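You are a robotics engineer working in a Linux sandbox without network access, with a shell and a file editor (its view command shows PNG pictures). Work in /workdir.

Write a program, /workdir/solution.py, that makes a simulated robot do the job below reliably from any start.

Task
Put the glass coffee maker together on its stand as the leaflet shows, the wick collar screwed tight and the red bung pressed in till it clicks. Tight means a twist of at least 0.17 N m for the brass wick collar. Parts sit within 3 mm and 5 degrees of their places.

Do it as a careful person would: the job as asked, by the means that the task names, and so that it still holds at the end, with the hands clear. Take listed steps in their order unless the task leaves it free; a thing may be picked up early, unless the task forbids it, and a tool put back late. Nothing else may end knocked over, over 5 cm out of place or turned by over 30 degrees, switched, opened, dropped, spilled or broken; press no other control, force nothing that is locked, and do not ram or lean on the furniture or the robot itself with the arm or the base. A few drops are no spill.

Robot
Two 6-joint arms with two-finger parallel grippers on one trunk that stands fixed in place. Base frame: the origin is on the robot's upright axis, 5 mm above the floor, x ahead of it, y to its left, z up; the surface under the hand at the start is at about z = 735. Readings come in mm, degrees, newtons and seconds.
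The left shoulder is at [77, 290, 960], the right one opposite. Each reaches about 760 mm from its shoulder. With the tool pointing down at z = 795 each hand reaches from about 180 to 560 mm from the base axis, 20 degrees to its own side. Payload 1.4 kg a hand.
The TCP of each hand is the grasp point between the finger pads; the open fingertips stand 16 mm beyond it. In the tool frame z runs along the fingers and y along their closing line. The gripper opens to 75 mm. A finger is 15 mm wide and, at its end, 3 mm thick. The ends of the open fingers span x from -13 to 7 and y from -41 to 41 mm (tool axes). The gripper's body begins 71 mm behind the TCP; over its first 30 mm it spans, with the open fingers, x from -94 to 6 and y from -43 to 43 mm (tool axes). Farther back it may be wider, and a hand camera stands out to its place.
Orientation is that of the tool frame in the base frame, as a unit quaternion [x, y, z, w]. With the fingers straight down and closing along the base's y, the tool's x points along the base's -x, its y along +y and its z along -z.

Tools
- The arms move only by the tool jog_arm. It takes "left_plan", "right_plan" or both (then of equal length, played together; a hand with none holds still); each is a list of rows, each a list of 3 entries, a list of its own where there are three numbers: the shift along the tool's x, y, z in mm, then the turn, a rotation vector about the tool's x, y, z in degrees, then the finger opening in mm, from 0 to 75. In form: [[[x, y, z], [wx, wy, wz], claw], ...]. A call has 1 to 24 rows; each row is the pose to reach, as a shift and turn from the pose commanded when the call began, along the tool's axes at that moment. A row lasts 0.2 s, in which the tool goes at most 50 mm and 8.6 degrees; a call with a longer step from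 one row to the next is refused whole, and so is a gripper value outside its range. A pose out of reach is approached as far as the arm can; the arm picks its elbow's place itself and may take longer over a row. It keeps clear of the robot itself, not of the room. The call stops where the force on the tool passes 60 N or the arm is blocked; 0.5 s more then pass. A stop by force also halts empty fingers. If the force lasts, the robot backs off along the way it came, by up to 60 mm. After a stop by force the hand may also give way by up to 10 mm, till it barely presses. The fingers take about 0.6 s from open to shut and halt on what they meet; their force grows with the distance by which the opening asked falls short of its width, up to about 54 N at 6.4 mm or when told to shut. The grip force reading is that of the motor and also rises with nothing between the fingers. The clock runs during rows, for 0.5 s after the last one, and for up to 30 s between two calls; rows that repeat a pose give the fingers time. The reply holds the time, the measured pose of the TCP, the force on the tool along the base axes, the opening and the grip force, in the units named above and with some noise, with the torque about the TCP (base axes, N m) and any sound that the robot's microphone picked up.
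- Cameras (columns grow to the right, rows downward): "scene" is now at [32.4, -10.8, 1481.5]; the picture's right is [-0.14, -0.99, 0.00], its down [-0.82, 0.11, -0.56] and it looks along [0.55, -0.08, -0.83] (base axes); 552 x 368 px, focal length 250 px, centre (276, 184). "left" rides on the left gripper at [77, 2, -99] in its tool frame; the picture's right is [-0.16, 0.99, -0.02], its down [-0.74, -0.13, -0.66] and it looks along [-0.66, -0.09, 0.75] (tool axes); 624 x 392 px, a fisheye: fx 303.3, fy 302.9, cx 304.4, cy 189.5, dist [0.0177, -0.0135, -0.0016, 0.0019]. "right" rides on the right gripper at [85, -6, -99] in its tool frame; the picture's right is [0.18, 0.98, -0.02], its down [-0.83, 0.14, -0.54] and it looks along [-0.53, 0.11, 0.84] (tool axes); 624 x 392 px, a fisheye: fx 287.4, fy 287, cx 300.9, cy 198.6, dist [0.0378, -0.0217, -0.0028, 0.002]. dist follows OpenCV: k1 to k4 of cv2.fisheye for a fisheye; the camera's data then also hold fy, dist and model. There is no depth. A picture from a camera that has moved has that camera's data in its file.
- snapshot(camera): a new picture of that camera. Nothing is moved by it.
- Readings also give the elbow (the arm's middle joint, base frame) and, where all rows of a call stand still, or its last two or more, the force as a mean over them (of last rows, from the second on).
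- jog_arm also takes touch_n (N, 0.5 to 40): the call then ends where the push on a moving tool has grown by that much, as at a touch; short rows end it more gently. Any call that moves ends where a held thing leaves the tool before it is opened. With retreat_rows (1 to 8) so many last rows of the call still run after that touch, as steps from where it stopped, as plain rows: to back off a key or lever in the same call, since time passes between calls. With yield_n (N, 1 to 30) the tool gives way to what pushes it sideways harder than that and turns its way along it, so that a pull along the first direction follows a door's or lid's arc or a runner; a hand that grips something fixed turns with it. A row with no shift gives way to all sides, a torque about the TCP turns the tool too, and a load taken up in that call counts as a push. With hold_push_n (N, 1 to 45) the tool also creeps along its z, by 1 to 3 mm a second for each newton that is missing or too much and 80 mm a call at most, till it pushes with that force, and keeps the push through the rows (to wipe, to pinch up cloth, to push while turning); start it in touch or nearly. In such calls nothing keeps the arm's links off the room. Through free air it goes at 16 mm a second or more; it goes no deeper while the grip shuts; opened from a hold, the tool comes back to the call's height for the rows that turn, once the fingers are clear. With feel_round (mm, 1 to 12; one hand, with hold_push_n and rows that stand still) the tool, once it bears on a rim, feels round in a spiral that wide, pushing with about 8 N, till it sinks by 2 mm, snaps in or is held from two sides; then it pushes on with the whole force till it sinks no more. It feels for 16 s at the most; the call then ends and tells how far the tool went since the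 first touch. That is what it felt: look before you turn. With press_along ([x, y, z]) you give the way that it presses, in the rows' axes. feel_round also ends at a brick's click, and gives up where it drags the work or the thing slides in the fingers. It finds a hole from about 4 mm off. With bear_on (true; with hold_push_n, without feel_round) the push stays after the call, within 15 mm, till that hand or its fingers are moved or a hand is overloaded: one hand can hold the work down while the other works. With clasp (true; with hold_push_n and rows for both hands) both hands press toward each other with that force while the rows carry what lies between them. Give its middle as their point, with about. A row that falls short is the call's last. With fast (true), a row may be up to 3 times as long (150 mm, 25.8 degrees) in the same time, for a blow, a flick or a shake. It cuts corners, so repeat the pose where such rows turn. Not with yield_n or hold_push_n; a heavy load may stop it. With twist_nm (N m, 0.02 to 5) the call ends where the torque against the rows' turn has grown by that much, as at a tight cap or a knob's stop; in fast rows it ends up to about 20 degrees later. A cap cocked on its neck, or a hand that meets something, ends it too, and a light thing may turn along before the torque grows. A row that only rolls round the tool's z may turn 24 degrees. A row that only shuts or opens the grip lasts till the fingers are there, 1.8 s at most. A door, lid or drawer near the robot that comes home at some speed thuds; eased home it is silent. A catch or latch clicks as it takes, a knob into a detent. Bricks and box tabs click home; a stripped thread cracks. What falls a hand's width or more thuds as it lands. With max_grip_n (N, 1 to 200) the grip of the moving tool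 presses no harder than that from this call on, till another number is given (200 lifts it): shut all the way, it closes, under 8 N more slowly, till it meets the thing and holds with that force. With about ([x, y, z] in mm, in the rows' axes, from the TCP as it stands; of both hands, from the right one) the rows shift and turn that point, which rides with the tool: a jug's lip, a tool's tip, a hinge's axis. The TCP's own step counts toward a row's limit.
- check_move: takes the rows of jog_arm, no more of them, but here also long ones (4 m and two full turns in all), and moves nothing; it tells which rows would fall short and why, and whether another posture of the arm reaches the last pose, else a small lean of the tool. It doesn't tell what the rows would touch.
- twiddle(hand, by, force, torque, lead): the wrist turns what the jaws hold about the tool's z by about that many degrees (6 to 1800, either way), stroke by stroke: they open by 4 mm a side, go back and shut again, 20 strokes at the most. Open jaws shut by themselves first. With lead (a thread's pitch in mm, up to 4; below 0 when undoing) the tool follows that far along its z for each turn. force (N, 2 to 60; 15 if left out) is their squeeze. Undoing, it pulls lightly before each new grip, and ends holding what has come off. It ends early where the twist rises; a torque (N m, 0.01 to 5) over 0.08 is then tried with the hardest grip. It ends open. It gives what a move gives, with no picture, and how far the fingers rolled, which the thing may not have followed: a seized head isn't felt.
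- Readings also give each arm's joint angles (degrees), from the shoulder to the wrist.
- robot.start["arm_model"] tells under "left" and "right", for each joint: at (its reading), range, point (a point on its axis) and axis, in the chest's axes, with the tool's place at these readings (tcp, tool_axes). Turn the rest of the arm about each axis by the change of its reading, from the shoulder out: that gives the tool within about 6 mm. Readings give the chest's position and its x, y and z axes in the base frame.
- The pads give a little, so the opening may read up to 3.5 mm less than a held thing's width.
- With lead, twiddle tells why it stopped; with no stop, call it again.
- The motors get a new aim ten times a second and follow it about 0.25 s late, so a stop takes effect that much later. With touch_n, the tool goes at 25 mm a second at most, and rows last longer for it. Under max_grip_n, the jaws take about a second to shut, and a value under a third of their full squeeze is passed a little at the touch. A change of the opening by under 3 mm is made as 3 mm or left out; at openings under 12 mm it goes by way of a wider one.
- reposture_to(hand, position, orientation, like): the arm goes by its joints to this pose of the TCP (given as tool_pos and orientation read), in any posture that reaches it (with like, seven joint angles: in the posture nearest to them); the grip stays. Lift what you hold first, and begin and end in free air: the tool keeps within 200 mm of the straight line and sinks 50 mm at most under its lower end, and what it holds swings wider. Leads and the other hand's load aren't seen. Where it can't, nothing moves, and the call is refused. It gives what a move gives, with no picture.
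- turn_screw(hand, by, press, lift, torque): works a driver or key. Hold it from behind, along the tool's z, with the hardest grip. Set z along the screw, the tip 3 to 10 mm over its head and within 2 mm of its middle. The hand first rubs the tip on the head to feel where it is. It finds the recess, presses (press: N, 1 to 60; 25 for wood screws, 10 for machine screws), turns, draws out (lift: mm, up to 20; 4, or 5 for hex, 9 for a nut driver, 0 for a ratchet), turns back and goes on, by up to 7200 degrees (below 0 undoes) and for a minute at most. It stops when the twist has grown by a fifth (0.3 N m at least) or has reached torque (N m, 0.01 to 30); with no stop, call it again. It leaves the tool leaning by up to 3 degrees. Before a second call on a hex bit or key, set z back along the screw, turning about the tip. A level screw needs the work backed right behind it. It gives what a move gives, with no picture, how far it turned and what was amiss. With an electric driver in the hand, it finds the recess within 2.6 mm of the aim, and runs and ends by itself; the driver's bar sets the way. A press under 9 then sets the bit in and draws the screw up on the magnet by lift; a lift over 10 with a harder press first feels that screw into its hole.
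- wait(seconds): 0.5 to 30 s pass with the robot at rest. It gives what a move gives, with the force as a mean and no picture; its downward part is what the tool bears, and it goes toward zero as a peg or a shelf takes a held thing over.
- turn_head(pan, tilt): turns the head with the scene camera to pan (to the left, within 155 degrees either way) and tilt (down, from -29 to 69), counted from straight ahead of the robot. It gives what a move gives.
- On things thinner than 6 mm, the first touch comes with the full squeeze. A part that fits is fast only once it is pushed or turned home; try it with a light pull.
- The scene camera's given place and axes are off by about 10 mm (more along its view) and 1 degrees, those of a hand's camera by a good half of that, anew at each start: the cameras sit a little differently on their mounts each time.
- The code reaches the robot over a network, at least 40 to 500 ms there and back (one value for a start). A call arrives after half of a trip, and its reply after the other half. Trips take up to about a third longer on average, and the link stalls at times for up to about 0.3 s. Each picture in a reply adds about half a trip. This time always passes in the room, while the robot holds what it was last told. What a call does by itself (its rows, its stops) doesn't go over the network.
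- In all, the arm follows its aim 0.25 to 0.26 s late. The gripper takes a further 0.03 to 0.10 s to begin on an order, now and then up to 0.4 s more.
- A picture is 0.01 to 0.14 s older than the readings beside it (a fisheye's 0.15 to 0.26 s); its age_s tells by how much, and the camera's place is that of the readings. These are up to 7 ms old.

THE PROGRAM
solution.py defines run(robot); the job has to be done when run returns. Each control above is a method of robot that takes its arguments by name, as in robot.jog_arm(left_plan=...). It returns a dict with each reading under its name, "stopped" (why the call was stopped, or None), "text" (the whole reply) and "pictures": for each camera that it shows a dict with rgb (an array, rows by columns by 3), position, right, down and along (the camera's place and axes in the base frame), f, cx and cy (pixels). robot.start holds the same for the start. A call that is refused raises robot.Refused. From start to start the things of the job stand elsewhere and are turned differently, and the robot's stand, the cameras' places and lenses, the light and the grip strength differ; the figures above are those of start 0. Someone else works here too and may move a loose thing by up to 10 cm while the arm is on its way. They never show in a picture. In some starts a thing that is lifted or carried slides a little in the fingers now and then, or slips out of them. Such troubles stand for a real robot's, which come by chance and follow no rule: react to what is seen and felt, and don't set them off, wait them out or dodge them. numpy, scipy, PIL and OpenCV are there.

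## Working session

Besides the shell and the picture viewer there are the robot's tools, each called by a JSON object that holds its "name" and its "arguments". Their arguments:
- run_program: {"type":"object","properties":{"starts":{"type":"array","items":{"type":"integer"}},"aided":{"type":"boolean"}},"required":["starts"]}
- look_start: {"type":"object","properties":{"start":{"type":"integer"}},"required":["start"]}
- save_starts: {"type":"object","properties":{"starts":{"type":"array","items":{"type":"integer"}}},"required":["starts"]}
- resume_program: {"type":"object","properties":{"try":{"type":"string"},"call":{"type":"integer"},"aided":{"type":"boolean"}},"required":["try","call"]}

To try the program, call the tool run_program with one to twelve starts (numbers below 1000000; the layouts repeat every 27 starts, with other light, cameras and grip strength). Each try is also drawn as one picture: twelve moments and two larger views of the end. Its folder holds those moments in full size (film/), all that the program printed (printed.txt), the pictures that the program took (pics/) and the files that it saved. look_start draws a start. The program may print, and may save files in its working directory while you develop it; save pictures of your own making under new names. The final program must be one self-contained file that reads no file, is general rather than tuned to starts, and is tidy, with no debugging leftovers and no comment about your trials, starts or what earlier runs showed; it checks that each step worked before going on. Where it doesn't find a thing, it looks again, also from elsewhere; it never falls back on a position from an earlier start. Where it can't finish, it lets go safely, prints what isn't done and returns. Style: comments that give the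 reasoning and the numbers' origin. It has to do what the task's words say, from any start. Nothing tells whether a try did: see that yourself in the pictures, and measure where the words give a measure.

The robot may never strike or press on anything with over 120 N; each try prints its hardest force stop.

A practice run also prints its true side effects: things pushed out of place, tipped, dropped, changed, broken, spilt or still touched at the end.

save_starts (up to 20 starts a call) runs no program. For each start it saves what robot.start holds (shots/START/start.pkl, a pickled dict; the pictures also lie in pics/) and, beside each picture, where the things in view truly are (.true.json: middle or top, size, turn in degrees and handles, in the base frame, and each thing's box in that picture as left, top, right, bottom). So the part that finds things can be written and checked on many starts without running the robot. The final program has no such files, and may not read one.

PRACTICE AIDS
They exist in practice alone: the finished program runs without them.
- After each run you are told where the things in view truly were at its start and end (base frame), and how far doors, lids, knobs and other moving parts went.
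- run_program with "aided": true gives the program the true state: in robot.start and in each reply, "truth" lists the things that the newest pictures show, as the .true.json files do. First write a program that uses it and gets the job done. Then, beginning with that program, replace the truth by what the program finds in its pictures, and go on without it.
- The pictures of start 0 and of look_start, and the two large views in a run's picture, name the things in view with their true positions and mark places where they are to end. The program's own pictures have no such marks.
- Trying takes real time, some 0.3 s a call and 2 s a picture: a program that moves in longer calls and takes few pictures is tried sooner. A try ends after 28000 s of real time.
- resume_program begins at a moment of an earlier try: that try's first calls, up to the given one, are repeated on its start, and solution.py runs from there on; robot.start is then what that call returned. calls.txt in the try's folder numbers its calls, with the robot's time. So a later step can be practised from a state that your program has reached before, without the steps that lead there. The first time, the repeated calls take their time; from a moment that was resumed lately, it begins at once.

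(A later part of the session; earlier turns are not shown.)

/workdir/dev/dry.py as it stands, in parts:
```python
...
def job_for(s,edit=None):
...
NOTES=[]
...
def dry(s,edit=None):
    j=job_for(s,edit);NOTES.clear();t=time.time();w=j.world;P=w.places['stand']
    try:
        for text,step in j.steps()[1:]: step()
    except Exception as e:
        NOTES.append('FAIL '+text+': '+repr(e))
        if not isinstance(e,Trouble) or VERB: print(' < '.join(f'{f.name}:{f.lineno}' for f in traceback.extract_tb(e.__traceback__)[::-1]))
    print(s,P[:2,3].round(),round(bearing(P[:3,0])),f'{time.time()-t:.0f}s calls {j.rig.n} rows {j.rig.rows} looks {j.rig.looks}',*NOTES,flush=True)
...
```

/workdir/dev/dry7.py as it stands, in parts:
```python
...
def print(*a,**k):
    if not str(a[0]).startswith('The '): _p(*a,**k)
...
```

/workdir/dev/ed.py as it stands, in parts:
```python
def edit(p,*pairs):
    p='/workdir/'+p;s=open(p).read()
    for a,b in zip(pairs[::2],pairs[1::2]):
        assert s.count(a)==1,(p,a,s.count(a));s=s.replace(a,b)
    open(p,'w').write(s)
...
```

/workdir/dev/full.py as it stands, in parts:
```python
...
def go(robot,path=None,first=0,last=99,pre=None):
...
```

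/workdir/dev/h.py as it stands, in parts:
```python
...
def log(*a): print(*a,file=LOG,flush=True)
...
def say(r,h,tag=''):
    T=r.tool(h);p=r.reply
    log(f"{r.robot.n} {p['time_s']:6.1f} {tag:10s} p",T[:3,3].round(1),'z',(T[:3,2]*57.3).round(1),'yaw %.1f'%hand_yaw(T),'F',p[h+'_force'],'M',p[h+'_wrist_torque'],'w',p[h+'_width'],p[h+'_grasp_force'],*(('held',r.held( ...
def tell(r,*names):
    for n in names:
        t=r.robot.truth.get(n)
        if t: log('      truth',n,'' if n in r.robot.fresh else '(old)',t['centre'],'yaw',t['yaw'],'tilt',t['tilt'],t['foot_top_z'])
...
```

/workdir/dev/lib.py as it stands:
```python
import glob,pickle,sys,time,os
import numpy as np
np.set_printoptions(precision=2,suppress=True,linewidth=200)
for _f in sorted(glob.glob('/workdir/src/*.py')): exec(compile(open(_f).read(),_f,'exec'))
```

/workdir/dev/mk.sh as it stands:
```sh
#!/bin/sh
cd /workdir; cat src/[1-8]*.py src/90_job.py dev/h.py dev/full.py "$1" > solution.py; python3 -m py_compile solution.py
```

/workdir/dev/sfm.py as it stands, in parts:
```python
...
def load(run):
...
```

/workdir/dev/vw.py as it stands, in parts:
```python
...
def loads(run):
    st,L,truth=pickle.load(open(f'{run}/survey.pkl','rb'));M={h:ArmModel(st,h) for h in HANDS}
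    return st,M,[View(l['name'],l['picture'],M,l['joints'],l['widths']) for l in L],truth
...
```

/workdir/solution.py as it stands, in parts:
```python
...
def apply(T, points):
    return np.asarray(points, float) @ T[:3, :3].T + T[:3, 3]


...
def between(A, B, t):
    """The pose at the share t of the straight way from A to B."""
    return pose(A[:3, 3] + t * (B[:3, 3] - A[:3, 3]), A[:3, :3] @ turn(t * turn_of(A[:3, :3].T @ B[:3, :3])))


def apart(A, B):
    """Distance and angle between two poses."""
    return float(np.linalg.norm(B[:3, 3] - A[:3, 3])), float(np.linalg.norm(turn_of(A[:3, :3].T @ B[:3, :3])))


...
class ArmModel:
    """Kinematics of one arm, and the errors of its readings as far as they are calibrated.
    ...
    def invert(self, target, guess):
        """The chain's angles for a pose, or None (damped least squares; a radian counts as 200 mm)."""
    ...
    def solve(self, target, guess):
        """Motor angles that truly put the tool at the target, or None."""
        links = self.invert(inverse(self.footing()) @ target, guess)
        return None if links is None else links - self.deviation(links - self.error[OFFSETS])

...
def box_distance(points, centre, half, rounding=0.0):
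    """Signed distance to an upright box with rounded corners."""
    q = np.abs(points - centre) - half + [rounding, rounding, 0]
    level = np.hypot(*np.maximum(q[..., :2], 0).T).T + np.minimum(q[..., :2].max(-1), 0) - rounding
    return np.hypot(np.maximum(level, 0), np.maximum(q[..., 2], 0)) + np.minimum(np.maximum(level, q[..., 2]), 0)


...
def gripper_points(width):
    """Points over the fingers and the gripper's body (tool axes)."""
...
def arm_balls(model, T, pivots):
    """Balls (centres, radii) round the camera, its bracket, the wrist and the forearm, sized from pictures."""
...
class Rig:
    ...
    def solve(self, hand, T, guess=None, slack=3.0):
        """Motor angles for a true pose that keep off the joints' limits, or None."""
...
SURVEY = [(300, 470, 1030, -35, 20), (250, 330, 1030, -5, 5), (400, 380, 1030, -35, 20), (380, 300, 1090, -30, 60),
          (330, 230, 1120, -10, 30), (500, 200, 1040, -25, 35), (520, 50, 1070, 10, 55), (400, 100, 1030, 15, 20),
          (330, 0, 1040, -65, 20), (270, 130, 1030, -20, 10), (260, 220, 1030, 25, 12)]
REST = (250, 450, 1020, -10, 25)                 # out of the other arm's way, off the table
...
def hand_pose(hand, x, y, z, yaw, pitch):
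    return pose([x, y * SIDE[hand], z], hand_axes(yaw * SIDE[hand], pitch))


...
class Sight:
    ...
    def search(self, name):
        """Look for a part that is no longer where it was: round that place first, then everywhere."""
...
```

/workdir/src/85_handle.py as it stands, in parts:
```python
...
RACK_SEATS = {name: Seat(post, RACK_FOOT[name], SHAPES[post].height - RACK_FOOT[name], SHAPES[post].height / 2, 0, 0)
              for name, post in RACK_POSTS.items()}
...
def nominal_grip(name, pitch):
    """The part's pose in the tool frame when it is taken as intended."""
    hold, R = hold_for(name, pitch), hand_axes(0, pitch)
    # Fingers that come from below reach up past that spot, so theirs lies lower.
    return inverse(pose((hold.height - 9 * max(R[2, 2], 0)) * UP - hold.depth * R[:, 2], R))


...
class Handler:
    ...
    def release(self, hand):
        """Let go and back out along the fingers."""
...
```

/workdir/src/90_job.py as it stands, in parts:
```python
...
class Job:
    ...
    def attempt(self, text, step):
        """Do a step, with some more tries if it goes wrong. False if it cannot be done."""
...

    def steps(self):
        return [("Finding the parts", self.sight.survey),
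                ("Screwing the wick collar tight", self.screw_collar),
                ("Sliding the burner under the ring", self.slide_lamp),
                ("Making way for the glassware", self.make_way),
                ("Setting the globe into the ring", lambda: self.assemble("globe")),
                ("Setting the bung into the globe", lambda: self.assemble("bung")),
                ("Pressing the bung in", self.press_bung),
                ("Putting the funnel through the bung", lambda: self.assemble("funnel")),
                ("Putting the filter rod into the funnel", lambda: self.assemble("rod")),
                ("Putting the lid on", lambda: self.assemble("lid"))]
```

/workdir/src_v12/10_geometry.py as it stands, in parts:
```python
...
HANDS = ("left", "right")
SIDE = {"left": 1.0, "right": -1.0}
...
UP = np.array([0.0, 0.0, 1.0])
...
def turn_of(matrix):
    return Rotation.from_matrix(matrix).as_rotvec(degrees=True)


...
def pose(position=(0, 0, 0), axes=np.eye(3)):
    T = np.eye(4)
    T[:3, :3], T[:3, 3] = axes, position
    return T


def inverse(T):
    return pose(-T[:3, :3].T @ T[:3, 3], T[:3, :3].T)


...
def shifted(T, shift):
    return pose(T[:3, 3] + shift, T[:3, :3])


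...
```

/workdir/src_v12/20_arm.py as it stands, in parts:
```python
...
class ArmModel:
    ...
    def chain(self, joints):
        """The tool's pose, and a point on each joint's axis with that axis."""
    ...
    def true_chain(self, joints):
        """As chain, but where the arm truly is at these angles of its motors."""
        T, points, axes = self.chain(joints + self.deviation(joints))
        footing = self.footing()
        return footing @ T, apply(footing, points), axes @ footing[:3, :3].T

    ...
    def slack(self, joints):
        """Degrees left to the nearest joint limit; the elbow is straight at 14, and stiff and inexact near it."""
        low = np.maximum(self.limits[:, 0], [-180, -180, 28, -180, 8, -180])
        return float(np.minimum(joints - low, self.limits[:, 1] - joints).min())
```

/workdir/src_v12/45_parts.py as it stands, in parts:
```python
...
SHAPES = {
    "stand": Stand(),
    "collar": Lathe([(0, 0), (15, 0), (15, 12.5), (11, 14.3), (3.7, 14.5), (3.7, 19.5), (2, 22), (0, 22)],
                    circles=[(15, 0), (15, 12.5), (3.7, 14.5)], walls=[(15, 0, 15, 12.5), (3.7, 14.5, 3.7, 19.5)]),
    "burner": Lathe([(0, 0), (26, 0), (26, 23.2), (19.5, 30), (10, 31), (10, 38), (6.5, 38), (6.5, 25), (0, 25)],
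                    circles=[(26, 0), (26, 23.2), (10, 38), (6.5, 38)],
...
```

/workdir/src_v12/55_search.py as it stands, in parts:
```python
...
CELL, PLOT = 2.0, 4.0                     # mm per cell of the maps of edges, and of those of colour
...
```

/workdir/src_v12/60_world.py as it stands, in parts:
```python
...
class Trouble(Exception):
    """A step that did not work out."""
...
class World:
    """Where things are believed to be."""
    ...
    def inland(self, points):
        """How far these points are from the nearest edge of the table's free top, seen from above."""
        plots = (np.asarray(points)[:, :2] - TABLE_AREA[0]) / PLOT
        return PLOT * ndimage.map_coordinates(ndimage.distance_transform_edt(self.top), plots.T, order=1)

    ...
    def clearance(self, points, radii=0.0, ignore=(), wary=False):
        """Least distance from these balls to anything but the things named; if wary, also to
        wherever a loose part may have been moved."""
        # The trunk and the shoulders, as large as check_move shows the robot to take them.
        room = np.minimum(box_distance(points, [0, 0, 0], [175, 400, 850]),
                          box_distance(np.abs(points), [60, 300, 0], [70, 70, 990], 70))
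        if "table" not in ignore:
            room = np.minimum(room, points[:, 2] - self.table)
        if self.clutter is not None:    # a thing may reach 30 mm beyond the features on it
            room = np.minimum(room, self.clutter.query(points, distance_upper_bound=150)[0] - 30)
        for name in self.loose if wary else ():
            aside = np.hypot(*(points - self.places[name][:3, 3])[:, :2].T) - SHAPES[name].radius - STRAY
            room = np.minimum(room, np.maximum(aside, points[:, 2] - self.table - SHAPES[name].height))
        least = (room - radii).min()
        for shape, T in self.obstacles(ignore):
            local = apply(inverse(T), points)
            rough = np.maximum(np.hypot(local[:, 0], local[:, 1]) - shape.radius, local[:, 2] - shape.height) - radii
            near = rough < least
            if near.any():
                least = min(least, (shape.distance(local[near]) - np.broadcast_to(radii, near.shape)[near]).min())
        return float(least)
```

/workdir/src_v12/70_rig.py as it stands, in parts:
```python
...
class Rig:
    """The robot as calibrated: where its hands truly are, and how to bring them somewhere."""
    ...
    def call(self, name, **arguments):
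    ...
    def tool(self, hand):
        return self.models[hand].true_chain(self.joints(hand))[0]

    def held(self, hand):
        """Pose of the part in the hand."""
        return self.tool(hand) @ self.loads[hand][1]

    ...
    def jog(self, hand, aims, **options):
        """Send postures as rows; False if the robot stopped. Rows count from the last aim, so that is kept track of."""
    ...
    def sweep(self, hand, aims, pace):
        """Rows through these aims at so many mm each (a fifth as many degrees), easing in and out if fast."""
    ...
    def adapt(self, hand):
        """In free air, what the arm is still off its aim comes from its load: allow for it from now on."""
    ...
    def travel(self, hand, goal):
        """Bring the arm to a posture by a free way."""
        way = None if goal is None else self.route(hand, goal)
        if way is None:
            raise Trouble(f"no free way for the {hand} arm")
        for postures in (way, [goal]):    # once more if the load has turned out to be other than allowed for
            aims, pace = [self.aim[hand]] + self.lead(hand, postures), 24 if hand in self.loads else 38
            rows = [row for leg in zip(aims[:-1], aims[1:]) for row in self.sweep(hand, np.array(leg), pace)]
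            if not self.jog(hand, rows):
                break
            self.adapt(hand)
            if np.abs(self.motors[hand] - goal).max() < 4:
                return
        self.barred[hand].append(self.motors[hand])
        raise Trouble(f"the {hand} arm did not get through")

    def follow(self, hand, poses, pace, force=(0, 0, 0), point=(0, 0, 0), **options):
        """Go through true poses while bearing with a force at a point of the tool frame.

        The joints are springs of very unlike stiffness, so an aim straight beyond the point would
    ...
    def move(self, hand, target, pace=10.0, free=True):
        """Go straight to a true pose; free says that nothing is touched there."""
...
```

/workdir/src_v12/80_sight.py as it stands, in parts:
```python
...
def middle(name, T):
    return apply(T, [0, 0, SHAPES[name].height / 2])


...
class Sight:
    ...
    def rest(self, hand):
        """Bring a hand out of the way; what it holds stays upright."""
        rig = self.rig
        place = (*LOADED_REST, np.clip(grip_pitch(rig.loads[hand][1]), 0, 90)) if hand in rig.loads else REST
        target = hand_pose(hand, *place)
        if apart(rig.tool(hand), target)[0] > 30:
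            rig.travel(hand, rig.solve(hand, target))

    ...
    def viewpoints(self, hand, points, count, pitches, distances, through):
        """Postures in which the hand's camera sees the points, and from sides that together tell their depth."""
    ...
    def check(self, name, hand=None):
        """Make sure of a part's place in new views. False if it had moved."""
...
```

{"name": "resume_program", "arguments": {"try": "073_start77", "call": 304}}

```text
start 77: the program ran to its end; ended at 598 s after 0 calls; force stops 0; side effects: balloon wick is still touched; picture: runs/075_start77/film.png
truly, at the start (base frame, mm): coffee maker stand middle [479.0, -61.0, 788.0], turned -93.0 degrees; copper spirit burner middle [372.0, 77.0, 762.0], turned -98.0 degrees; glass globe middle [557.0, 194.0, 805.0], turned -68.0 degrees; glass funnel middle [520.0, -370.0, 854.0], turned -96.0 degrees; blue filter rod middle [530.0, -281.0, 809.0], turned -96.0 degrees; black funnel lid middle [362.0, -244.0, 760.0], turned -81.0 degrees; brass wick collar middle [348.0, 195.0, 754.0], turned -122.0 degrees; red rubber bung middle [536.0, 108.0, 756.0], turned -121.0 degrees
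truly, at the end (base frame, mm): coffee maker stand middle [479.0, -61.0, 788.0], turned -93.0 degrees; copper spirit burner middle [384.0, 161.0, 802.0], turned 35.0 degrees; glass globe middle [557.0, 194.0, 805.0], turned -68.0 degrees; glass funnel middle [520.0, -370.0, 854.0], turned -96.0 degrees; blue filter rod middle [530.0, -281.0, 809.0], turned -96.0 degrees; black funnel lid middle [362.0, -244.0, 760.0], turned -81.0 degrees; brass wick collar middle [384.0, 161.0, 825.0], turned 11.0 degrees; red rubber bung middle [536.0, 108.0, 756.0], turned -121.0 degrees; leaflet middle [783.0, 71.0, 875.0], turned -89.0 degrees
time_s: 597.5
left_tool_pos: [172.5, -113.6, 1311.4]
left_orientation: [-0.248, 0.694, -0.387, 0.554]
left_force: [-0.7, -0.4, 0.9]
left_wrist_torque: [0.05, -0.01, -0.05]
left_width: 75.0
left_grasp_force: 0.1
left_joint angles: [96.1, 14.7, 0.0, 46.6, 57.0, 169.6, 82.5]
left_elbow: [51.0, 213.9, 1215.0]
left hand out of reach, approached as far as the arm can: row 7 (row 7: the arm would meet the robot's body; short by 18.0 mm and 2.0 degrees)
right_tool_pos: [379.3, 163.5, 838.2]
right_orientation: [-0.418, 0.795, 0.202, 0.39]
right_force: [0.6, -0.8, -1.0]
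right_wrist_torque: [-0.04, 0.04, 0.03]
right_width: 28.5
right_grasp_force: 51.1
right_joint angles: [55.5, 40.3, 0.0, 97.3, -9.7, 90.2, -0.1]
right_elbow: [167.9, -143.1, 1160.9]
left joints allow a turn about the tool's z of: [0.0, -30.0]
chest position: [0.0, 0.1, 960.1]
chest axes: [[1.0, 0.0, 0.0], [0.0, 1.0, 0.0], [0.0, 0.0, 1.0]]
head pan, tilt: [-5.3, 58.1]
```

```bash
cd /workdir && cat > dev/x25.py <<'EOF'
def run(robot):
    st=pickle.load(open('/workdir/shots/77/start.pkl','rb'))
    r=Rig(type('R0',(),dict(start=st)),World());r.robot=robot;r.call('wait',seconds=0.5);r.aim=dict(r.motors)
    g=np.random.default_rng(0);out=[];h='left';M=r.models[h];O=inverse(M.chain(r.aim[h])[0])
    while len(out)<260:
        q=r.motors[h]+g.normal(size=6)*[12,10,12,10,6,8]+[0,0,0,0,-10,0]
        if M.slack(q)<3: continue
        rows=[[T[:3,3].tolist(),turn_of(T[:3,:3]).tolist(),75] for T in (O@M.chain(a)[0] for a in np.linspace(r.aim[h],q,2)[1:])]
        try: t=robot.check_move(left_plan=rows)['text']
        except robot.Refused as e: t='REF '+str(e)
        out.append((q,t))
    pickle.dump(out,open('chk.pkl','wb'))
    for q,t in out[:6]: print(q.round(),t[:300])
EOF
sh dev/mk.sh dev/x25.py
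```

```text
(no output)
```

{"name": "resume_program", "arguments": {"try": "073_start77", "call": 304}}

```text
start 77: the program ran to its end; ended at 631 s after 261 calls; force stops 0; side effects: balloon wick is still touched; picture: runs/076_start77/film.png
truly, at the start (base frame, mm): coffee maker stand middle [479.0, -61.0, 788.0], turned -93.0 degrees; copper spirit burner middle [372.0, 77.0, 762.0], turned -98.0 degrees; glass globe middle [557.0, 194.0, 805.0], turned -68.0 degrees; glass funnel middle [520.0, -370.0, 854.0], turned -96.0 degrees; blue filter rod middle [530.0, -281.0, 809.0], turned -96.0 degrees; black funnel lid middle [362.0, -244.0, 760.0], turned -81.0 degrees; brass wick collar middle [348.0, 195.0, 754.0], turned -122.0 degrees; red rubber bung middle [536.0, 108.0, 756.0], turned -121.0 degrees
truly, at the end (base frame, mm): coffee maker stand middle [479.0, -61.0, 788.0], turned -93.0 degrees; copper spirit burner middle [384.0, 161.0, 802.0], turned 35.0 degrees; glass globe middle [557.0, 194.0, 805.0], turned -68.0 degrees; brass wick collar middle [384.0, 161.0, 825.0], turned 11.0 degrees; red rubber bung middle [536.0, 108.0, 756.0], turned -121.0 degrees; leaflet middle [783.0, 71.0, 875.0], turned -89.0 degrees
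[ 98.  13.  54.  58. 156.  85.] left hand would fall short: row 1 (row 1: the arm would meet the robot's body; short by 69.0 mm and 15.0 degrees; no clear posture reaches the last pose from here; it does with the tool turned by [-7.0, -10.0, -9.0] degrees about the base axes)
[112.  24.  38.  44. 156.  83.] left hand would fall short: row 1 (row 1: the arm would meet the robot's body; short by 192.0 mm and 31.0 degrees; no clear posture reaches the last pose from here)
[ 68.  12.  32.  50. 156.  80.] every row is in reach
[101.  25.  45.  71. 156.  85.] left hand would fall short: row 1 (row 1: the arm would meet the robot's body; short by 147.0 mm and 27.0 degrees; no clear posture reaches the last pose from here)
[107.  16.  38.  48. 157.  84.] left hand would fall short: row 1 (row 1: the arm would meet the robot's body; short by 127.0 mm and 29.0 degrees; no clear posture reaches the last pose from here; it does with the tool turned by [-11.0, -10.0, -26.0] degrees about the base axes)
[ 84.  13.  45.  62. 161.  85.] every row is in reach
```

```bash
cd /workdir && cp dev/final_070.py solution.py; cat > dev/t60.py <<'EOF'
exec(open('/workdir/dev/lib.py').read())
import re
from scipy.optimize import least_squares
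st=pickle.load(open('shots/77/start.pkl','rb'));M=ArmModel(st,'left');q0=np.array([96.1,14.7,46.6,57,169.6,82.5]);T0=M.chain(q0)[0]
S=[];F=[]
def balls(q):
    T,p,_=M.chain(q);c,r=arm_balls(M,T,p);G=apply(T,gripper_points(75));fa=np.linspace(p[3],p[2],16)
    return np.vstack([c,G,fa]),np.r_[r,np.zeros(len(G)),[48]*16]
for q,t in pickle.load(open('runs/076_start77/chk.pkl','rb')):
    m=re.search(r"robot's body; short by ([\d.]+) mm",t);T=M.chain(q)[0]
    if m:
        s=1-float(m[1])/apart(T0,T)[0]
        if s>0.15:
            qq=M.invert(between(T0,T,s),q0+s*(q-q0))
            if qq is not None: S.append(balls(qq))
    if 'every row' in t: F.append(balls(q))
B=[balls(q) for q,t in pickle.load(open('runs/076_start77/chk.pkl','rb')) if 'no clear posture' in t and "robot's body" in t]
print(len(S),len(F),len(B))
for hx,hy in ((0,60),(-20,60),(0,100),(40,100),(80,100),(80,140)):
    d=lambda b:(box_distance(b[0],[hx-150,0,0],[150,hy,1600])-b[1]).min()
    print(hx,hy,'blocked',np.percentile([d(b) for b in B],[0,50,100]).round(),'free',np.percentile([d(b) for b in F],[0,50,100]).round())
# ordinary postures
r=Rig(type('R0',(),dict(start=st)),World())
for hx,hy in ((80,100),(80,140)):
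    print([round((box_distance(b[0],[hx-150,0,0],[150,hy,1600])-b[1]).min()) for b in [balls(r.solve('left',hand_pose('left',*p),slack=0)) for p in SURVEY+[REST]]])
EOF
python3 dev/t60.py
```

```text
34 67 140
0 60 blocked [-108.  -52.   38.] free [-20.  24. 121.]
-20 60 blocked [-108.  -33.   56.] free [  0.  44. 139.]
0 100 blocked [-146.  -54.   30.] free [-20.  22. 102.]
40 100 blocked [-148.  -92.  -10.] free [-60. -18.  67.]
80 100 blocked [-148. -124.  -44.] free [-100.  -58.   32.]
80 140 blocked [-188. -132.  -51.] free [-100.  -59.   12.]
[173, 148, 178, 130, 140, 150, 99, 111, 73, 97, 94, 120]
[133, 108, 139, 90, 101, 114, 71, 79, 46, 66, 71, 80]
```

```bash
cd /workdir && python3 - <<'EOF'
exec(open('dev/ed.py').read())
edit('src/60_world.py','''        # The trunk and the shoulders, as large as check_move shows the robot to take them.
        room = np.minimum(box_distance(points, [0, 0, 0], [175, 400, 850]),
                          box_distance(np.abs(points), [60, 300, 0], [70, 70, 990], 70))
''','''        # The trunk, the head on its mast and the shoulders, as large as check_move shows the robot to take them.
        room = np.min([box_distance(points, 0, [175, 400, 850]), box_distance(points, 0, [60, 100, 1600]),
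                       box_distance(np.abs(points), [60, 300, 0], [70, 70, 990], 70)], 0)
''')
edit('src/70_rig.py','''        self.barred[hand].append(self.motors[hand])
''','''        self.barred[hand].append(self.motors[hand])
        # The only way out that is sure to be free is the way in.
        passed = rows[:np.abs(rows - self.motors[hand]).max(1).argmin()]
        self.jog(hand, self.sweep(hand, np.array([self.aim[hand], *passed[::-1], aims[0]]), pace))
        self.adapt(hand)
''')
edit('src/90_job.py','''    def steps(self):
''','''    def let_go(self):
        """The last resort: a part that can stand is left right below where it is, if the table is free there."""
        rig, world = self.rig, self.world
        for hand, (name, _) in list(rig.loads.items()):
            points = apply(rig.held(hand), SHAPES[name].surface)
            T = shifted(rig.tool(hand), (world.table - points[:, 2].min() - 2) * UP)
            way = [rig.solve(hand, between(rig.tool(hand), T, n / 8), rig.motors[hand]) for n in range(1, 9)]
            is_free = all(joints is not None and rig.clearance(hand, joints, touching=("table",)) > 3 for joints in way)
            if name in RACK_SEATS or not is_free or world.inland(points).min() < PLOT:
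                raise Trouble(f"the {name} is safer in the {hand} hand than let go")
            rig.move(hand, T, pace=6, free=False)
            self.handler.release(hand)

    def steps(self):
''')
EOF
cat src/95_run.py; grep -h "did not get through\|out of reach" runs/0[3-7]*/dbg.txt | cut -c1-200 | sed 's/[0-9.]\+/N/g' | sort | uniq -c | sort -rn | head; grep -l "out of reach" runs/0[3-7]*/dbg.txt
```

```text
def run(robot):
    job = Job(robot)
    steps = job.steps()
    while steps and job.attempt(*steps[0]):
        steps.pop(0)
    undone = [text for text, _ in steps]
    if not job.attempt("Clearing the hands", job.withdraw):
        undone.append("Clearing the hands")
    print(f"Not done: {'; '.join(undone)}." if undone else "The coffee maker is put together.")
     12 N Ns >recover the right arm did not get through
     11 N Ns >recover the left arm did not get through
      6 TROUBLE N Trouble('the right arm did not get through') travel < visit < watch < enter < insert < start_collar < screw_collar
      6    ! N {'right hand out of reach, approached as far as the arm can': "row N (row N: the arm would meet the robot's body; short by N mm and N degrees)"}
      5 TROUBLE N Trouble('the left arm did not get through') travel < rest < withdraw
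      4 TROUBLE N Trouble('the left arm did not get through') travel < bring < put < workplace < start_collar < screw_collar
      4    ! N {'right hand out of reach, approached as far as the arm can': 'row N (row N: the arm would meet the other arm; short by N mm and N degrees)'}
      4    ! N {'left hand out of reach, approached as far as the arm can': "row N (row N: the arm would meet the robot's body; short by N mm and N degrees)"}
      2 TROUBLE N Trouble('the left arm did not get through') travel < rest < fetch < start_collar < screw_collar
      1 TROUBLE N Trouble('the right arm did not get through') travel < bring < insert < assemble < <lambda>
runs/031_start0/dbg.txt
runs/031_start2/dbg.txt
runs/031_start3/dbg.txt
runs/045_start41/dbg.txt
runs/049_start41/dbg.txt
```

```bash
cd /workdir && python3 - <<'EOF'
exec(open('dev/ed.py').read())
edit('src/95_run.py','''        undone.append("Clearing the hands")
''','''        job.attempt("Letting go", job.let_go)
        undone.append("Clearing the hands")
''')
EOF
cat > dev/t61.py <<'EOF'
exec(open('/workdir/dev/dry.py').read().split("if __name__")[0])
if sys.argv[1]=='old':
    _b=box_distance
    def box_distance(p,c,h,r=0.0): return _b(p,c,h,r)+1000*(h[2]==1600)
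j=job_for(50);w=j.world;H=j.handler;r=j.rig
for n in ('collar','burner'): del w.places[n];w.loose.discard(n)
r.motors['right']=r.aim['right']=r.solve('right',pose([379,163,w.table+88],Rotation.from_quat([-0.418,0.795,0.202,0.39]).as_matrix()));r.loads['right']='lamp',nominal_grip('lamp',50);r.reply['right_width']=r.span['right']=28.5
for st in (1,1,1.5):
    print(st,[(q.round(),r.models['left'].true_chain(q)[0][:3,3].round()) for q in j.sight.viewpoints('left',[middle('stand',w.places['stand'])],2,(25,40,55,68),st*np.array((190,225,265,320)),('stand','funnel','globe','tube'))])
j.sight.check('stand','left');j.sight.rest('left');print(NOTES,r.rows)
j.let_go();print(w.places['lamp'][:3,3],w.table)
EOF
OMP_NUM_THREADS=1 python3 dev/t61.py old; OMP_NUM_THREADS=1 python3 dev/t61.py new; grep "== mark step1" runs/051_start100/dbg.txt
cat > dev/x26.py <<'EOF'
def run(robot):
    def pre(j):
        global box_distance
        r=j.rig;j.returnable=set(RACK_SEATS);h=next(h for h in HANDS if h not in r.loads);j.sight.rest(h);q0=r.motors[h];say(r,h,'rest')
        b=box_distance;box_distance=lambda p,c,hh,rr=0.0:b(p,c,hh,rr)+1000*(hh[2]==1600)
        s=SIDE[h]
        try: r.travel(h,np.array([103*s,18,47,57*s,160,82*s]))
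        except Trouble as e: log('caught',e,r.barred,(r.motors[h]-q0))
        box_distance=b;say(r,h,'back');j.sight.rest(h)
        j.let_go();j.world.loose.add('lamp');j.sight.check('lamp');tell(r,'burner');log(j.world.places['lamp'][:3,3],j.world.table)
    go(robot,'/workdir/runs/051_start100/state_step1.pkl',2,2,pre)
EOF
sh dev/mk.sh dev/x26.py
```

```text
1 []
1 []
1.5 [(array([ -4.,  18.,  84.,  71.,  46., -84.]), array([430., 247., 986.]))]
[] 33
[383.59 169.25 737.9 ] 738.957796758698
1 []
1 []
1.5 [(array([ -4.,  18.,  84.,  71.,  46., -84.]), array([430., 247., 986.]))]
[] 33
[383.59 169.25 737.9 ] 738.957796758698
== mark step1 call 274
```

```bash
cd /workdir && sed -i 's/for st in (1,1,1.5)/for st in [1.5]*10/' dev/t61.py && (OMP_NUM_THREADS=1 python3 dev/t61.py old > v/m1.txt & OMP_NUM_THREADS=1 python3 dev/t61.py new > v/m2.txt; wait); cat v/m1.txt; echo; cat v/m2.txt
```

```text
1.5 [(array([ -13.,   28.,   88.,   71.,   36., -100.]), array([440., 279., 930.])), (array([ 86., -26., 144.,  28., 134.,  50.]), array([169.,  73., 930.]))]
1.5 [(array([  4.,  13.,  81.,  72.,  55., -69.]), array([ 414.,  216., 1024.]))]
1.5 [(array([ -4.,  18.,  84.,  71.,  46., -84.]), array([430., 247., 986.]))]
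1.5 [(array([ -15.,   32.,   88.,   72.,   33., -106.]), array([442., 288., 908.])), (array([ 95.,  39.,  75.,  79., 144., 109.]), array([ 136., -101.,  908.]))]
1.5 [(array([ -5.,  25.,  74.,  78.,  45., -89.]), array([451., 251., 985.]))]
1.5 [(array([  0.,  47.,  58.,  80.,  38., -99.]), array([506., 198., 915.])), (array([  3.,  20.,  72.,  78.,  54., -75.]), array([ 435.,  219., 1024.]))]
1.5 [(array([  0.,  46.,  60.,  78.,  38., -98.]), array([503., 198., 914.])), (array([  3.,  19.,  73.,  77.,  54., -74.]), array([ 432.,  220., 1023.]))]
1.5 [(array([  1.,  21.,  71.,  78.,  52., -78.]), array([ 440.,  226., 1017.])), (array([-12.,  24.,  91.,  69.,  37., -97.]), array([433., 276., 935.]))]
1.5 [(array([-15.,  23.,  98.,  64.,  34., -99.]), array([421., 281., 917.])), (array([ 95.,  14., 109.,  54., 144.,  90.]), array([138., -32., 917.]))]
1.5 [(array([ -13.,   39.,   72.,   82.,   36., -108.]), array([468., 285., 923.])), (array([ 94.,  -3., 127.,  41., 142.,  74.]), array([147.,  15., 923.]))]
['RRT10/1.8s'] 123
[383.59 169.25 737.9 ] 738.957796758698

1.5 [(array([  0.,  23.,  69.,  80.,  51., -81.]), array([ 446.,  230., 1013.])), (array([ -13.,   28.,   88.,   71.,   36., -100.]), array([440., 279., 930.]))]
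1.5 [(array([  4.,  13.,  81.,  72.,  55., -69.]), array([ 414.,  216., 1024.]))]
1.5 [(array([ -4.,  18.,  84.,  71.,  46., -84.]), array([430., 247., 986.]))]
1.5 [(array([ -3.,  24.,  74.,  77.,  47., -86.]), array([446., 244., 994.])), (array([ -15.,   32.,   88.,   72.,   33., -106.]), array([442., 288., 908.]))]
1.5 [(array([ -5.,  25.,  74.,  78.,  45., -89.]), array([451., 251., 985.]))]
1.5 [(array([  0.,  47.,  58.,  80.,  38., -99.]), array([506., 198., 915.])), (array([  3.,  20.,  72.,  78.,  54., -75.]), array([ 435.,  219., 1024.]))]
1.5 [(array([  0.,  46.,  60.,  78.,  38., -98.]), array([503., 198., 914.])), (array([  3.,  19.,  73.,  77.,  54., -74.]), array([ 432.,  220., 1023.]))]
1.5 [(array([  1.,  21.,  71.,  78.,  52., -78.]), array([ 440.,  226., 1017.])), (array([-12.,  24.,  91.,  69.,  37., -97.]), array([433., 276., 935.]))]
1.5 [(array([ -1.,  17.,  81.,  73.,  49., -79.]), array([ 428.,  236., 1002.])), (array([-15.,  23.,  98.,  64.,  34., -99.]), array([421., 281., 917.]))]
1.5 [(array([ -13.,   39.,   72.,   82.,   36., -108.]), array([468., 285., 923.])), (array([  2.,   5.,  94.,  64.,  52., -67.]), array([ 393.,  223., 1007.]))]
[] 30
[383.59 169.25 737.9 ] 738.957796758698
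```

{"name": "resume_program", "arguments": {"try": "051_start100", "call": 274, "aided": true}}

```text
start 100: the program ran to its end; ended at 676 s after 80 calls; force stops 0; side effects: none; picture: runs/077_start100/film.png
truly, at the start (base frame, mm): coffee maker stand middle [526.0, -115.0, 776.0], turned -90.0 degrees; copper spirit burner middle [414.0, 59.0, 750.0], turned -89.0 degrees; glass globe middle [555.0, 271.0, 793.0], turned -107.0 degrees; glass funnel middle [542.0, -330.0, 842.0], turned -92.0 degrees; blue filter rod middle [546.0, -240.0, 797.0], turned -92.0 degrees; black funnel lid middle [352.0, -165.0, 748.0], turned -68.0 degrees; brass wick collar middle [360.0, 200.0, 742.0], turned -69.0 degrees; red rubber bung middle [550.0, 150.0, 744.0], turned -90.0 degrees
truly, at the end (base frame, mm): coffee maker stand middle [526.0, -115.0, 776.0], turned -90.0 degrees; copper spirit burner middle [539.0, -114.0, 764.0], turned -62.0 degrees; glass globe middle [555.0, 271.0, 793.0], turned -107.0 degrees; glass funnel middle [542.0, -330.0, 842.0], turned -92.0 degrees; blue filter rod middle [546.0, -240.0, 797.0], turned -92.0 degrees; black funnel lid middle [352.0, -165.0, 748.0], turned -68.0 degrees; brass wick collar middle [539.0, -114.0, 786.0], turned -58.0 degrees; red rubber bung middle [550.0, 150.0, 744.0], turned -90.0 degrees
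```

```bash
cd /workdir && grep -v "^     fit\|^     lift\|^     p " runs/077_start100/dbg.txt | head -24 | cut -c1-260
```

```text
276  516.2 rest       p [ 249.7 -447.1 1022. ] z [ 23.7   4.3 -52. ] yaw 10.1 F [-1.4, 4.2, -3.6] M [-0.06, -0.01, -0.05] w 75.0 0.1
278  524.2 back       p [-196.9 -574.9 1446.2] z [-53.1  10.4  18.8] yaw 170.5 F [2.1, -6.8, 5.8] M [0.09, 0.01, 0.02] w 75.0 0.2
282 538s >release left
285 543s >check lamp
285 543s >watch left
      truth burner  [398.0, 212.0, 750.0] yaw -80.0 tilt 0 [731.0, 769.0]
[396.07 215.   726.13] 725.3272312399779
292 557s >slide_lamp
292 557s >place_lamp
292 557s >fetch lamp [ 488.7 -112.4  745.3]
293 560s >pick lamp Plan(score=25.42653804625351, hand='left', pitch=50)
295 568s >review left [391.8 219.3 771.3]
299 571s >close_on left lamp -44.20917932763658
   closed True 29.0 | true [398.0, 212.0] foot 731.0 tilt 0 rel 3.0 | true [398.0, 212.0] foot 761.0 tilt 0
313 589s >measure_grip left
   grip None [397.6 213.9 761.3] lean 0.2 | true [398.0, 212.0] foot 765.0 tilt 0
315 590s >bring left [ 488.7 -112.4  745.3]
317 600s >measure_grip left
   grip None [ 441.4 -103.5  776.1] lean 1.4 | true [438.0, -107.0] foot 779.0 tilt 1
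319 601s >review left [ 488.7 -112.4  739.3]
325 606s >set_down left [ 488.3 -110.3  748.1] -13.896639138167238
327 612s >release left
335 641s >review left [ 430.3 -110.8  742.1]
350 666s >is_home lamp left
```

```bash
cd /workdir && sed -i 's/s=SIDE\[h\]/s=1/; s/,2,2,pre)/,2,1,pre)/' dev/x26.py && sh dev/mk.sh dev/x26.py
```

```text
(no output)
```

{"name": "resume_program", "arguments": {"try": "051_start100", "call": 274, "aided": true}}

```text
start 100: the program ran to its end; ended at 557 s after 17 calls; force stops 0; side effects: none; picture: runs/078_start100/film.png
truly, at the start (base frame, mm): coffee maker stand middle [526.0, -115.0, 776.0], turned -90.0 degrees; copper spirit burner middle [414.0, 59.0, 750.0], turned -89.0 degrees; glass globe middle [555.0, 271.0, 793.0], turned -107.0 degrees; glass funnel middle [542.0, -330.0, 842.0], turned -92.0 degrees; blue filter rod middle [546.0, -240.0, 797.0], turned -92.0 degrees; black funnel lid middle [352.0, -165.0, 748.0], turned -68.0 degrees; brass wick collar middle [360.0, 200.0, 742.0], turned -69.0 degrees; red rubber bung middle [550.0, 150.0, 744.0], turned -90.0 degrees
truly, at the end (base frame, mm): coffee maker stand middle [526.0, -115.0, 776.0], turned -90.0 degrees; copper spirit burner middle [398.0, 213.0, 750.0], turned -80.0 degrees; glass globe middle [555.0, 271.0, 793.0], turned -107.0 degrees; glass funnel middle [542.0, -330.0, 842.0], turned -92.0 degrees; blue filter rod middle [546.0, -240.0, 797.0], turned -92.0 degrees; black funnel lid middle [352.0, -165.0, 748.0], turned -68.0 degrees; brass wick collar middle [398.0, 213.0, 772.0], turned -77.0 degrees; red rubber bung middle [550.0, 150.0, 744.0], turned -90.0 degrees
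```

```bash
cd /workdir && d=$(ls -d runs/*_start100 | tail -1); echo $d; grep -v "^     fit\|^     lift\|^     p " $d/dbg.txt | head -24 | cut -c1-260
```

```text
runs/078_start100
276  516.1 rest       p [ 249.6 -447.  1021.7] z [ 23.8   4.2 -52. ] yaw 10.0 F [0.6, 0.7, -0.2] M [-0.02, 0.01, -0.02] w 75.0 0.1
   ! 277 {'right hand out of reach, approached as far as the arm can': "row 23 (row 23: the arm would meet the robot's body; short by 7.0 mm and 1.0 degrees)", 'the right forearm leant on something, up to 18 N': ''}
   ! 278 {'the right forearm leant on something, up to 11 N': ''}
   LAG right [ 9.6 15.3 -0.6] True ['left']
caught the right arm did not get through {'left': [], 'right': [array([ 92.51,  15.86,  49.61,  58.84, 155.61,  75.19])]} [ 4.23 -1.05  0.83 -0.91  0.47  1.4 ]
278  527.0 back       p [ 258.5 -431.6 1022.2] z [ 24.    4.9 -51.8] yaw 12.8 F [2.7, -3.1, 3.1] M [-0.02, 0.06, -0.02] w 75.0 0.2
280 534s >release left
283 539s >check lamp
283 539s >watch left
      truth burner  [398.0, 213.0, 750.0] yaw -80.0 tilt 0 [731.0, 769.0]
[395.32 215.78 726.59] 725.3272312399779
```

```bash
cd /workdir && grep -l "leant" runs/*/dbg.txt; python3 - <<'EOF'
exec(open('dev/ed.py').read())
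edit('src/70_rig.py','''        # The only way out that is sure to be free is the way in.
        passed = rows[:np.abs(rows - self.motors[hand]).max(1).argmin()]
        self.jog(hand, self.sweep(hand, np.array([self.aim[hand], *passed[::-1], aims[0]]), pace))
        self.adapt(hand)
''','''        # The only way out that is sure to be free is the way in. Two rows of it free the arm and show its true aim.
        back = [aims[0], *rows[:np.abs(rows - self.motors[hand]).max(1).argmin()]][::-1]
        for stretch in (back[:2], back[1:]):
            self.jog(hand, self.sweep(hand, np.array([self.aim[hand], *stretch]), pace))
            self.adapt(hand)
''')
EOF
sh dev/mk.sh dev/x26.py
```

```text
runs/033_start28/dbg.txt
runs/036_start11/dbg.txt
runs/078_start100/dbg.txt
```

{"name": "resume_program", "arguments": {"try": "051_start100", "call": 274, "aided": true}}

```text
start 100: the program ran to its end; ended at 558 s after 18 calls; force stops 0; side effects: none; picture: runs/079_start100/film.png
truly, at the start (base frame, mm): coffee maker stand middle [526.0, -115.0, 776.0], turned -90.0 degrees; copper spirit burner middle [414.0, 59.0, 750.0], turned -89.0 degrees; glass globe middle [555.0, 271.0, 793.0], turned -107.0 degrees; glass funnel middle [542.0, -330.0, 842.0], turned -92.0 degrees; blue filter rod middle [546.0, -240.0, 797.0], turned -92.0 degrees; black funnel lid middle [352.0, -165.0, 748.0], turned -68.0 degrees; brass wick collar middle [360.0, 200.0, 742.0], turned -69.0 degrees; red rubber bung middle [550.0, 150.0, 744.0], turned -90.0 degrees
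truly, at the end (base frame, mm): coffee maker stand middle [526.0, -115.0, 776.0], turned -90.0 degrees; copper spirit burner middle [400.0, 212.0, 750.0], turned -80.0 degrees; glass globe middle [555.0, 271.0, 793.0], turned -107.0 degrees; glass funnel middle [542.0, -330.0, 842.0], turned -92.0 degrees; blue filter rod middle [546.0, -240.0, 797.0], turned -92.0 degrees; black funnel lid middle [352.0, -165.0, 748.0], turned -68.0 degrees; brass wick collar middle [400.0, 212.0, 772.0], turned -77.0 degrees; red rubber bung middle [550.0, 150.0, 744.0], turned -90.0 degrees
```

```bash
cd /workdir && d=$(ls -d runs/*_start100 | tail -1); echo $d; grep -v "^     fit\|^     lift\|^     p " $d/dbg.txt | head -24 | cut -c1-260; cat src/*.py > solution.py; python3 dev/lint.py solution.py; awk 'length>120' solution.py | wc -l
```

```text
runs/079_start100
276  516.1 rest       p [ 249.9 -446.9 1020.9] z [ 23.7   4.2 -52. ] yaw 10.0 F [0.6, 0.6, -0.3] M [-0.02, 0.01, -0.02] w 75.0 0.1
   ! 277 {'right hand out of reach, approached as far as the arm can': "row 23 (row 23: the arm would meet the robot's body; short by 7.0 mm and 1.0 degrees)", 'the right forearm leant on something, up to 18 N': ''}
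   ! 278 {'the right forearm leant on something, up to 19 N': ''}
   LAG right [-21.8  15.7  -3.4] True ['left']
caught the right arm did not get through {'left': [], 'right': [array([ 92.48,  16.  ,  49.52,  59.12, 155.21,  74.9 ])]} [ 0.09  0.47 -0.42 -0.49 -0.4   0.  ]
279  528.3 back       p [ 253.9 -448.2 1021.7] z [ 24.2   4.3 -51.8] yaw 10.2 F [-0.1, 2.9, -1.4] M [-0.04, -0.01, -0.04] w 75.0 0.0
281 535s >release left
284 540s >check lamp
284 540s >watch left
      truth burner  [400.0, 212.0, 750.0] yaw -80.0 tilt 0 [731.0, 769.0]
[397.19 214.78 726.35] 725.3272312399779
unused run
unused global run
unused attrs set()
0
```

```bash
cd /workdir && cp solution.py dev/final_080.py; for d in 033_start28 036_start11; do grep -v "^     fit" runs/$d/dbg.txt | grep -B4 -A2 "leant" | cut -c1-200 | head -24; echo; done; (OMP_NUM_THREADS=1 python3 dev/dry.py $(seq 27 38) > v/m1.txt 2>&1 & OMP_NUM_THREADS=1 python3 dev/dry.py $(seq 39 50) > v/m2.txt 2>&1; wait); cat v/m1.txt v/m2.txt | grep -v "^The" | cut -c1-230
```

```text
333 687s >enter left -44.81033197720237
   LAG left [ -6.8   4.3 -22.4] False ['left']
   LAG left [ -5.7   5.2 -21.1] False ['left']
335 692s >watch right
   ! 336 {'the right forearm leant on something, up to 4 N': ''}
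341 706s >line_up left -44.81033197720237 3.0
   LAG left [ -4.7   5.5 -16.4] False ['left']
--
355 736s >lower left -44.81033197720237
358 740s >release left
361 747s >is_home globe left
363 748s >watch right
   ! 364 {'the right forearm leant on something, up to 7 N': ''}
   ! 367 {'the right forearm leant on something, up to 4 N': ''}
   home True | true [512.0, -154.0] foot 814.0 tilt 0
== mark step3 call 370

401 854s >measure_grip left
   grip True [405.4 224.7 789.3] lean 18.1 | true [420.0, 227.0] foot 783.0 tilt 19
403 856s >review left [400.  260.  747.9]
407 860s >set_down left [400.  260.  747.9] -81.68931539763406
   ! 408 {'the left forearm leant on something, up to 4 N': ''}
   ! 409 {'the left forearm leant on something, up to 11 N': ''}
409 866s >release left
   ! 410 {'the left forearm leant on something, up to 8 N': ''}
412 871s >check lamp left
412 871s >watch left
Still running in the background as job /tmp/bash_jobs.1000/51a9f0c32d6b (pid 17428).
```

```bash
cd /workdir && cat v/m1.txt v/m2.txt | grep -v "^The" | cut -c1-230; grep -c "175, 400, 850" runs/033_start28/solution.py runs/036_start11/solution.py; grep -n -A3 "trunk" runs/036_start11/solution.py | head; grep -n -A8 "^def arm_balls" runs/036_start11/solution.py | tail -4
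```

```text
27 [ 537. -137.] 22 56s calls 252 rows 2084 looks 115 burner:r46(21) put360,300 collar:l0(28) put360,-80 lamp:r50(27) push:r globe:l50(34) bung:r36(34) funnel:r70(34) rod:r44(34) drop15 lid:r44(34)
28 [ 510. -149.] -25 54s calls 237 rows 1958 looks 104 collar:l0(33) put360,-60 lamp:r50(24) push:l globe:l50(34) bung:r50(23) funnel:r70(34) rod:r44(34) drop15 lid:r44(31)
29 [535. -97.] 33 55s calls 237 rows 1946 looks 104 collar:l0(19) put360,-60 lamp:r50(26) push:r globe:l50(34) bung:r36(34) funnel:r70(34) rod:r44(34) drop15 lid:r44(33)
30 [508.  11.] -18 51s calls 237 rows 1961 looks 104 collar:l0(22) put360,-80 lamp:l50(27) push:l globe:l50(34) bung:l36(34) funnel:r70(34) rod:r44(34) drop15 lid:l44(34)
31 [491.  -1.] 33 53s calls 252 rows 2019 looks 113 burner:l25(33) put380,220 collar:l0(34) put360,80 lamp:r50(28) push:r globe:l50(34) bung:l36(34) funnel:r70(34) rod:r44(34) drop15 lid:r44(34)
32 [498. -99.] -10 53s calls 251 rows 2023 looks 113 burner:l25(34) put360,240 collar:l0(32) put360,20 lamp:l50(24) push:l globe:l50(34) bung:r36(34) funnel:r70(34) rod:r44(34) drop15 lid:r44(32)
33 [516.   4.] -4 51s calls 237 rows 1943 looks 104 collar:l0(34) put360,20 lamp:l50(26) push:l globe:l50(34) bung:l36(34) funnel:r70(34) rod:r44(34) drop15 lid:l44(34)
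34 [512. -71.] 31 48s calls 237 rows 1930 looks 104 collar:l0(27) put360,0 lamp:r50(27) push:r globe:l50(34) bung:r36(34) funnel:r70(34) rod:r44(34) drop15 lid:r44(34)
35 [ 499. -106.] 37 56s calls 252 rows 2059 looks 111 burner:l25(34) put420,280 collar:l0(28) put360,-40 lamp:r50(27) push:r globe:l50(34) bung:r36(34) funnel:r70(34) rod:r44(34) drop15 lid:r44(31)
36 [492.  15.] -15 56s calls 238 rows 1996 looks 104 collar:l0(31) put360,140 lamp:l50(25) push:l globe:l50(34) bung:r36(33) funnel:r70(34) rod:r44(34) drop15 lid:l44(34)
37 [484. -17.] -19 59s calls 251 rows 2060 looks 113 burner:l25(33) put440,140 collar:l0(25) put340,60 lamp:l50(26) push:l globe:l50(34) bung:r36(34) funnel:r70(34) rod:r44(34) drop15 lid:r44(34)
38 [491.  61.] 10 63s calls 269 rows 2190 looks 122 burner:l25(32) put360,280 collar:l42(26) put320,100 collar:l0(34) put340,20 lamp:r50(25) push:l globe:l50(34) bung:r36(34) funnel:r70(34) rod:r44(34) drop15 lid:l44(34)
39 [519. -33.] -16 51s calls 251 rows 2053 looks 113 burner:l25(33) put380,200 collar:l0(29) put360,40 lamp:l50(23) push:l globe:l50(34) bung:r36(34) funnel:r70(34) rod:r44(34) drop15 lid:r44(34)
40 [480.  96.] -7 54s calls 237 rows 1936 looks 104 collar:l0(32) put360,-20 lamp:l50(25) push:l globe:l50(34) bung:l36(34) funnel:r70(34) rod:r50(32) drop15 lid:l44(31)
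41 [556. 165.] 16 58s calls 252 rows 2072 looks 111 collar:l0(34) put380,100 lamp:l50(25) push:l bung:r50(25) put400,80 globe:l40(32) bung:l36(34) funnel:r86(30) rod:l62(28) drop15 lid:l50(32)
42 [495. -72.] 5 49s calls 238 rows 1969 looks 104 collar:l0(29) put380,60 lamp:r50(25) push:l globe:l50(34) bung:r36(34) funnel:r70(34) rod:r44(34) drop15 lid:l50(32)
43 [473. -70.] 24 54s calls 254 rows 2042 looks 114 burner:l25(34) put340,120 collar:l0(22) put340,20 lamp:r50(26) push:r globe:l50(34) bung:l36(34) funnel:r70(34) rod:r44(34) drop15 lid:l50(32)
44 [524. -67.] 23 53s calls 238 rows 1916 looks 103 collar:l0(23) put340,-40 lamp:r50(27) push:r globe:l50(34) bung:r36(34) funnel:r70(34) rod:r44(34) drop15 lid:r44(31)
45 [499.  28.] 33 53s calls 239 rows 1982 looks 102 collar:l0(29) put320,-20 lamp:r50(27) push:l globe:l50(34) bung:r36(34) funnel:r70(34) rod:r44(34) drop15 lid:l44(34)
46 [ 542. -112.] 1 54s calls 251 rows 2031 looks 113 burner:l25(34) put440,140 collar:l0(34) put380,-20 lamp:l50(25) push:l globe:l50(34) bung:l50(29) funnel:r70(34) rod:r44(34) drop15 lid:r44(32)
47 [469. -97.] 34 56s calls 253 rows 2044 looks 113 collar:l42(28) put360,20 collar:l0(34) put360,0 lamp:r50(25) push:r globe:l50(34) bung:r36(34) funnel:r70(34) rod:r44(34) drop15 lid:l50(32)
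48 [497. -75.] -10 54s calls 236 rows 1936 looks 104 collar:l0(34) put360,60 lamp:l50(25) push:l globe:l50(34) bung:r44(32) funnel:r70(34) rod:r44(34) drop15 lid:r44(32)
49 [507. -34.] -18 55s calls 251 rows 2056 looks 113 collar:l15(32) put360,-100 collar:l0(29) put340,20 lamp:l50(25) push:l globe:l50(34) bung:r36(34) funnel:r70(34) rod:r44(34) drop15 lid:r44(34)
50 [483. -59.] -3 49s calls 238 rows 1927 looks 104 collar:l0(34) put380,80 lamp:r50(24) push:l globe:l50(34) bung:l36(34) funnel:r70(34) rod:r44(34) drop15 lid:l50(32)
runs/033_start28/solution.py:1
runs/036_start11/solution.py:1
927:        # The trunk and the shoulders, as large as check_move shows the robot to take them.
928-        room = np.minimum(box_distance(points, [0, 0, 0], [175, 400, 850]), box_distance(np.abs(points), [60, 300, 0], [70, 70, 990], 70))
929-        if "table" not in ignore:
930-            room = np.minimum(room, points[:, 2] - self.table)
900-    forearm = np.linspace(pivots[3], pivots[2], 6)
901-    return np.vstack([apply(T, hand), (pivots[3] + pivots[4]) / 2, forearm]), np.array([16] + [8] * 4 + [38] * 3 + [48] * 6)
902-
903-
```

```bash
cd /workdir && cat src/*.py | cmp - solution.py && cmp solution.py dev/final_080.py && echo same
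```

```text
same
```

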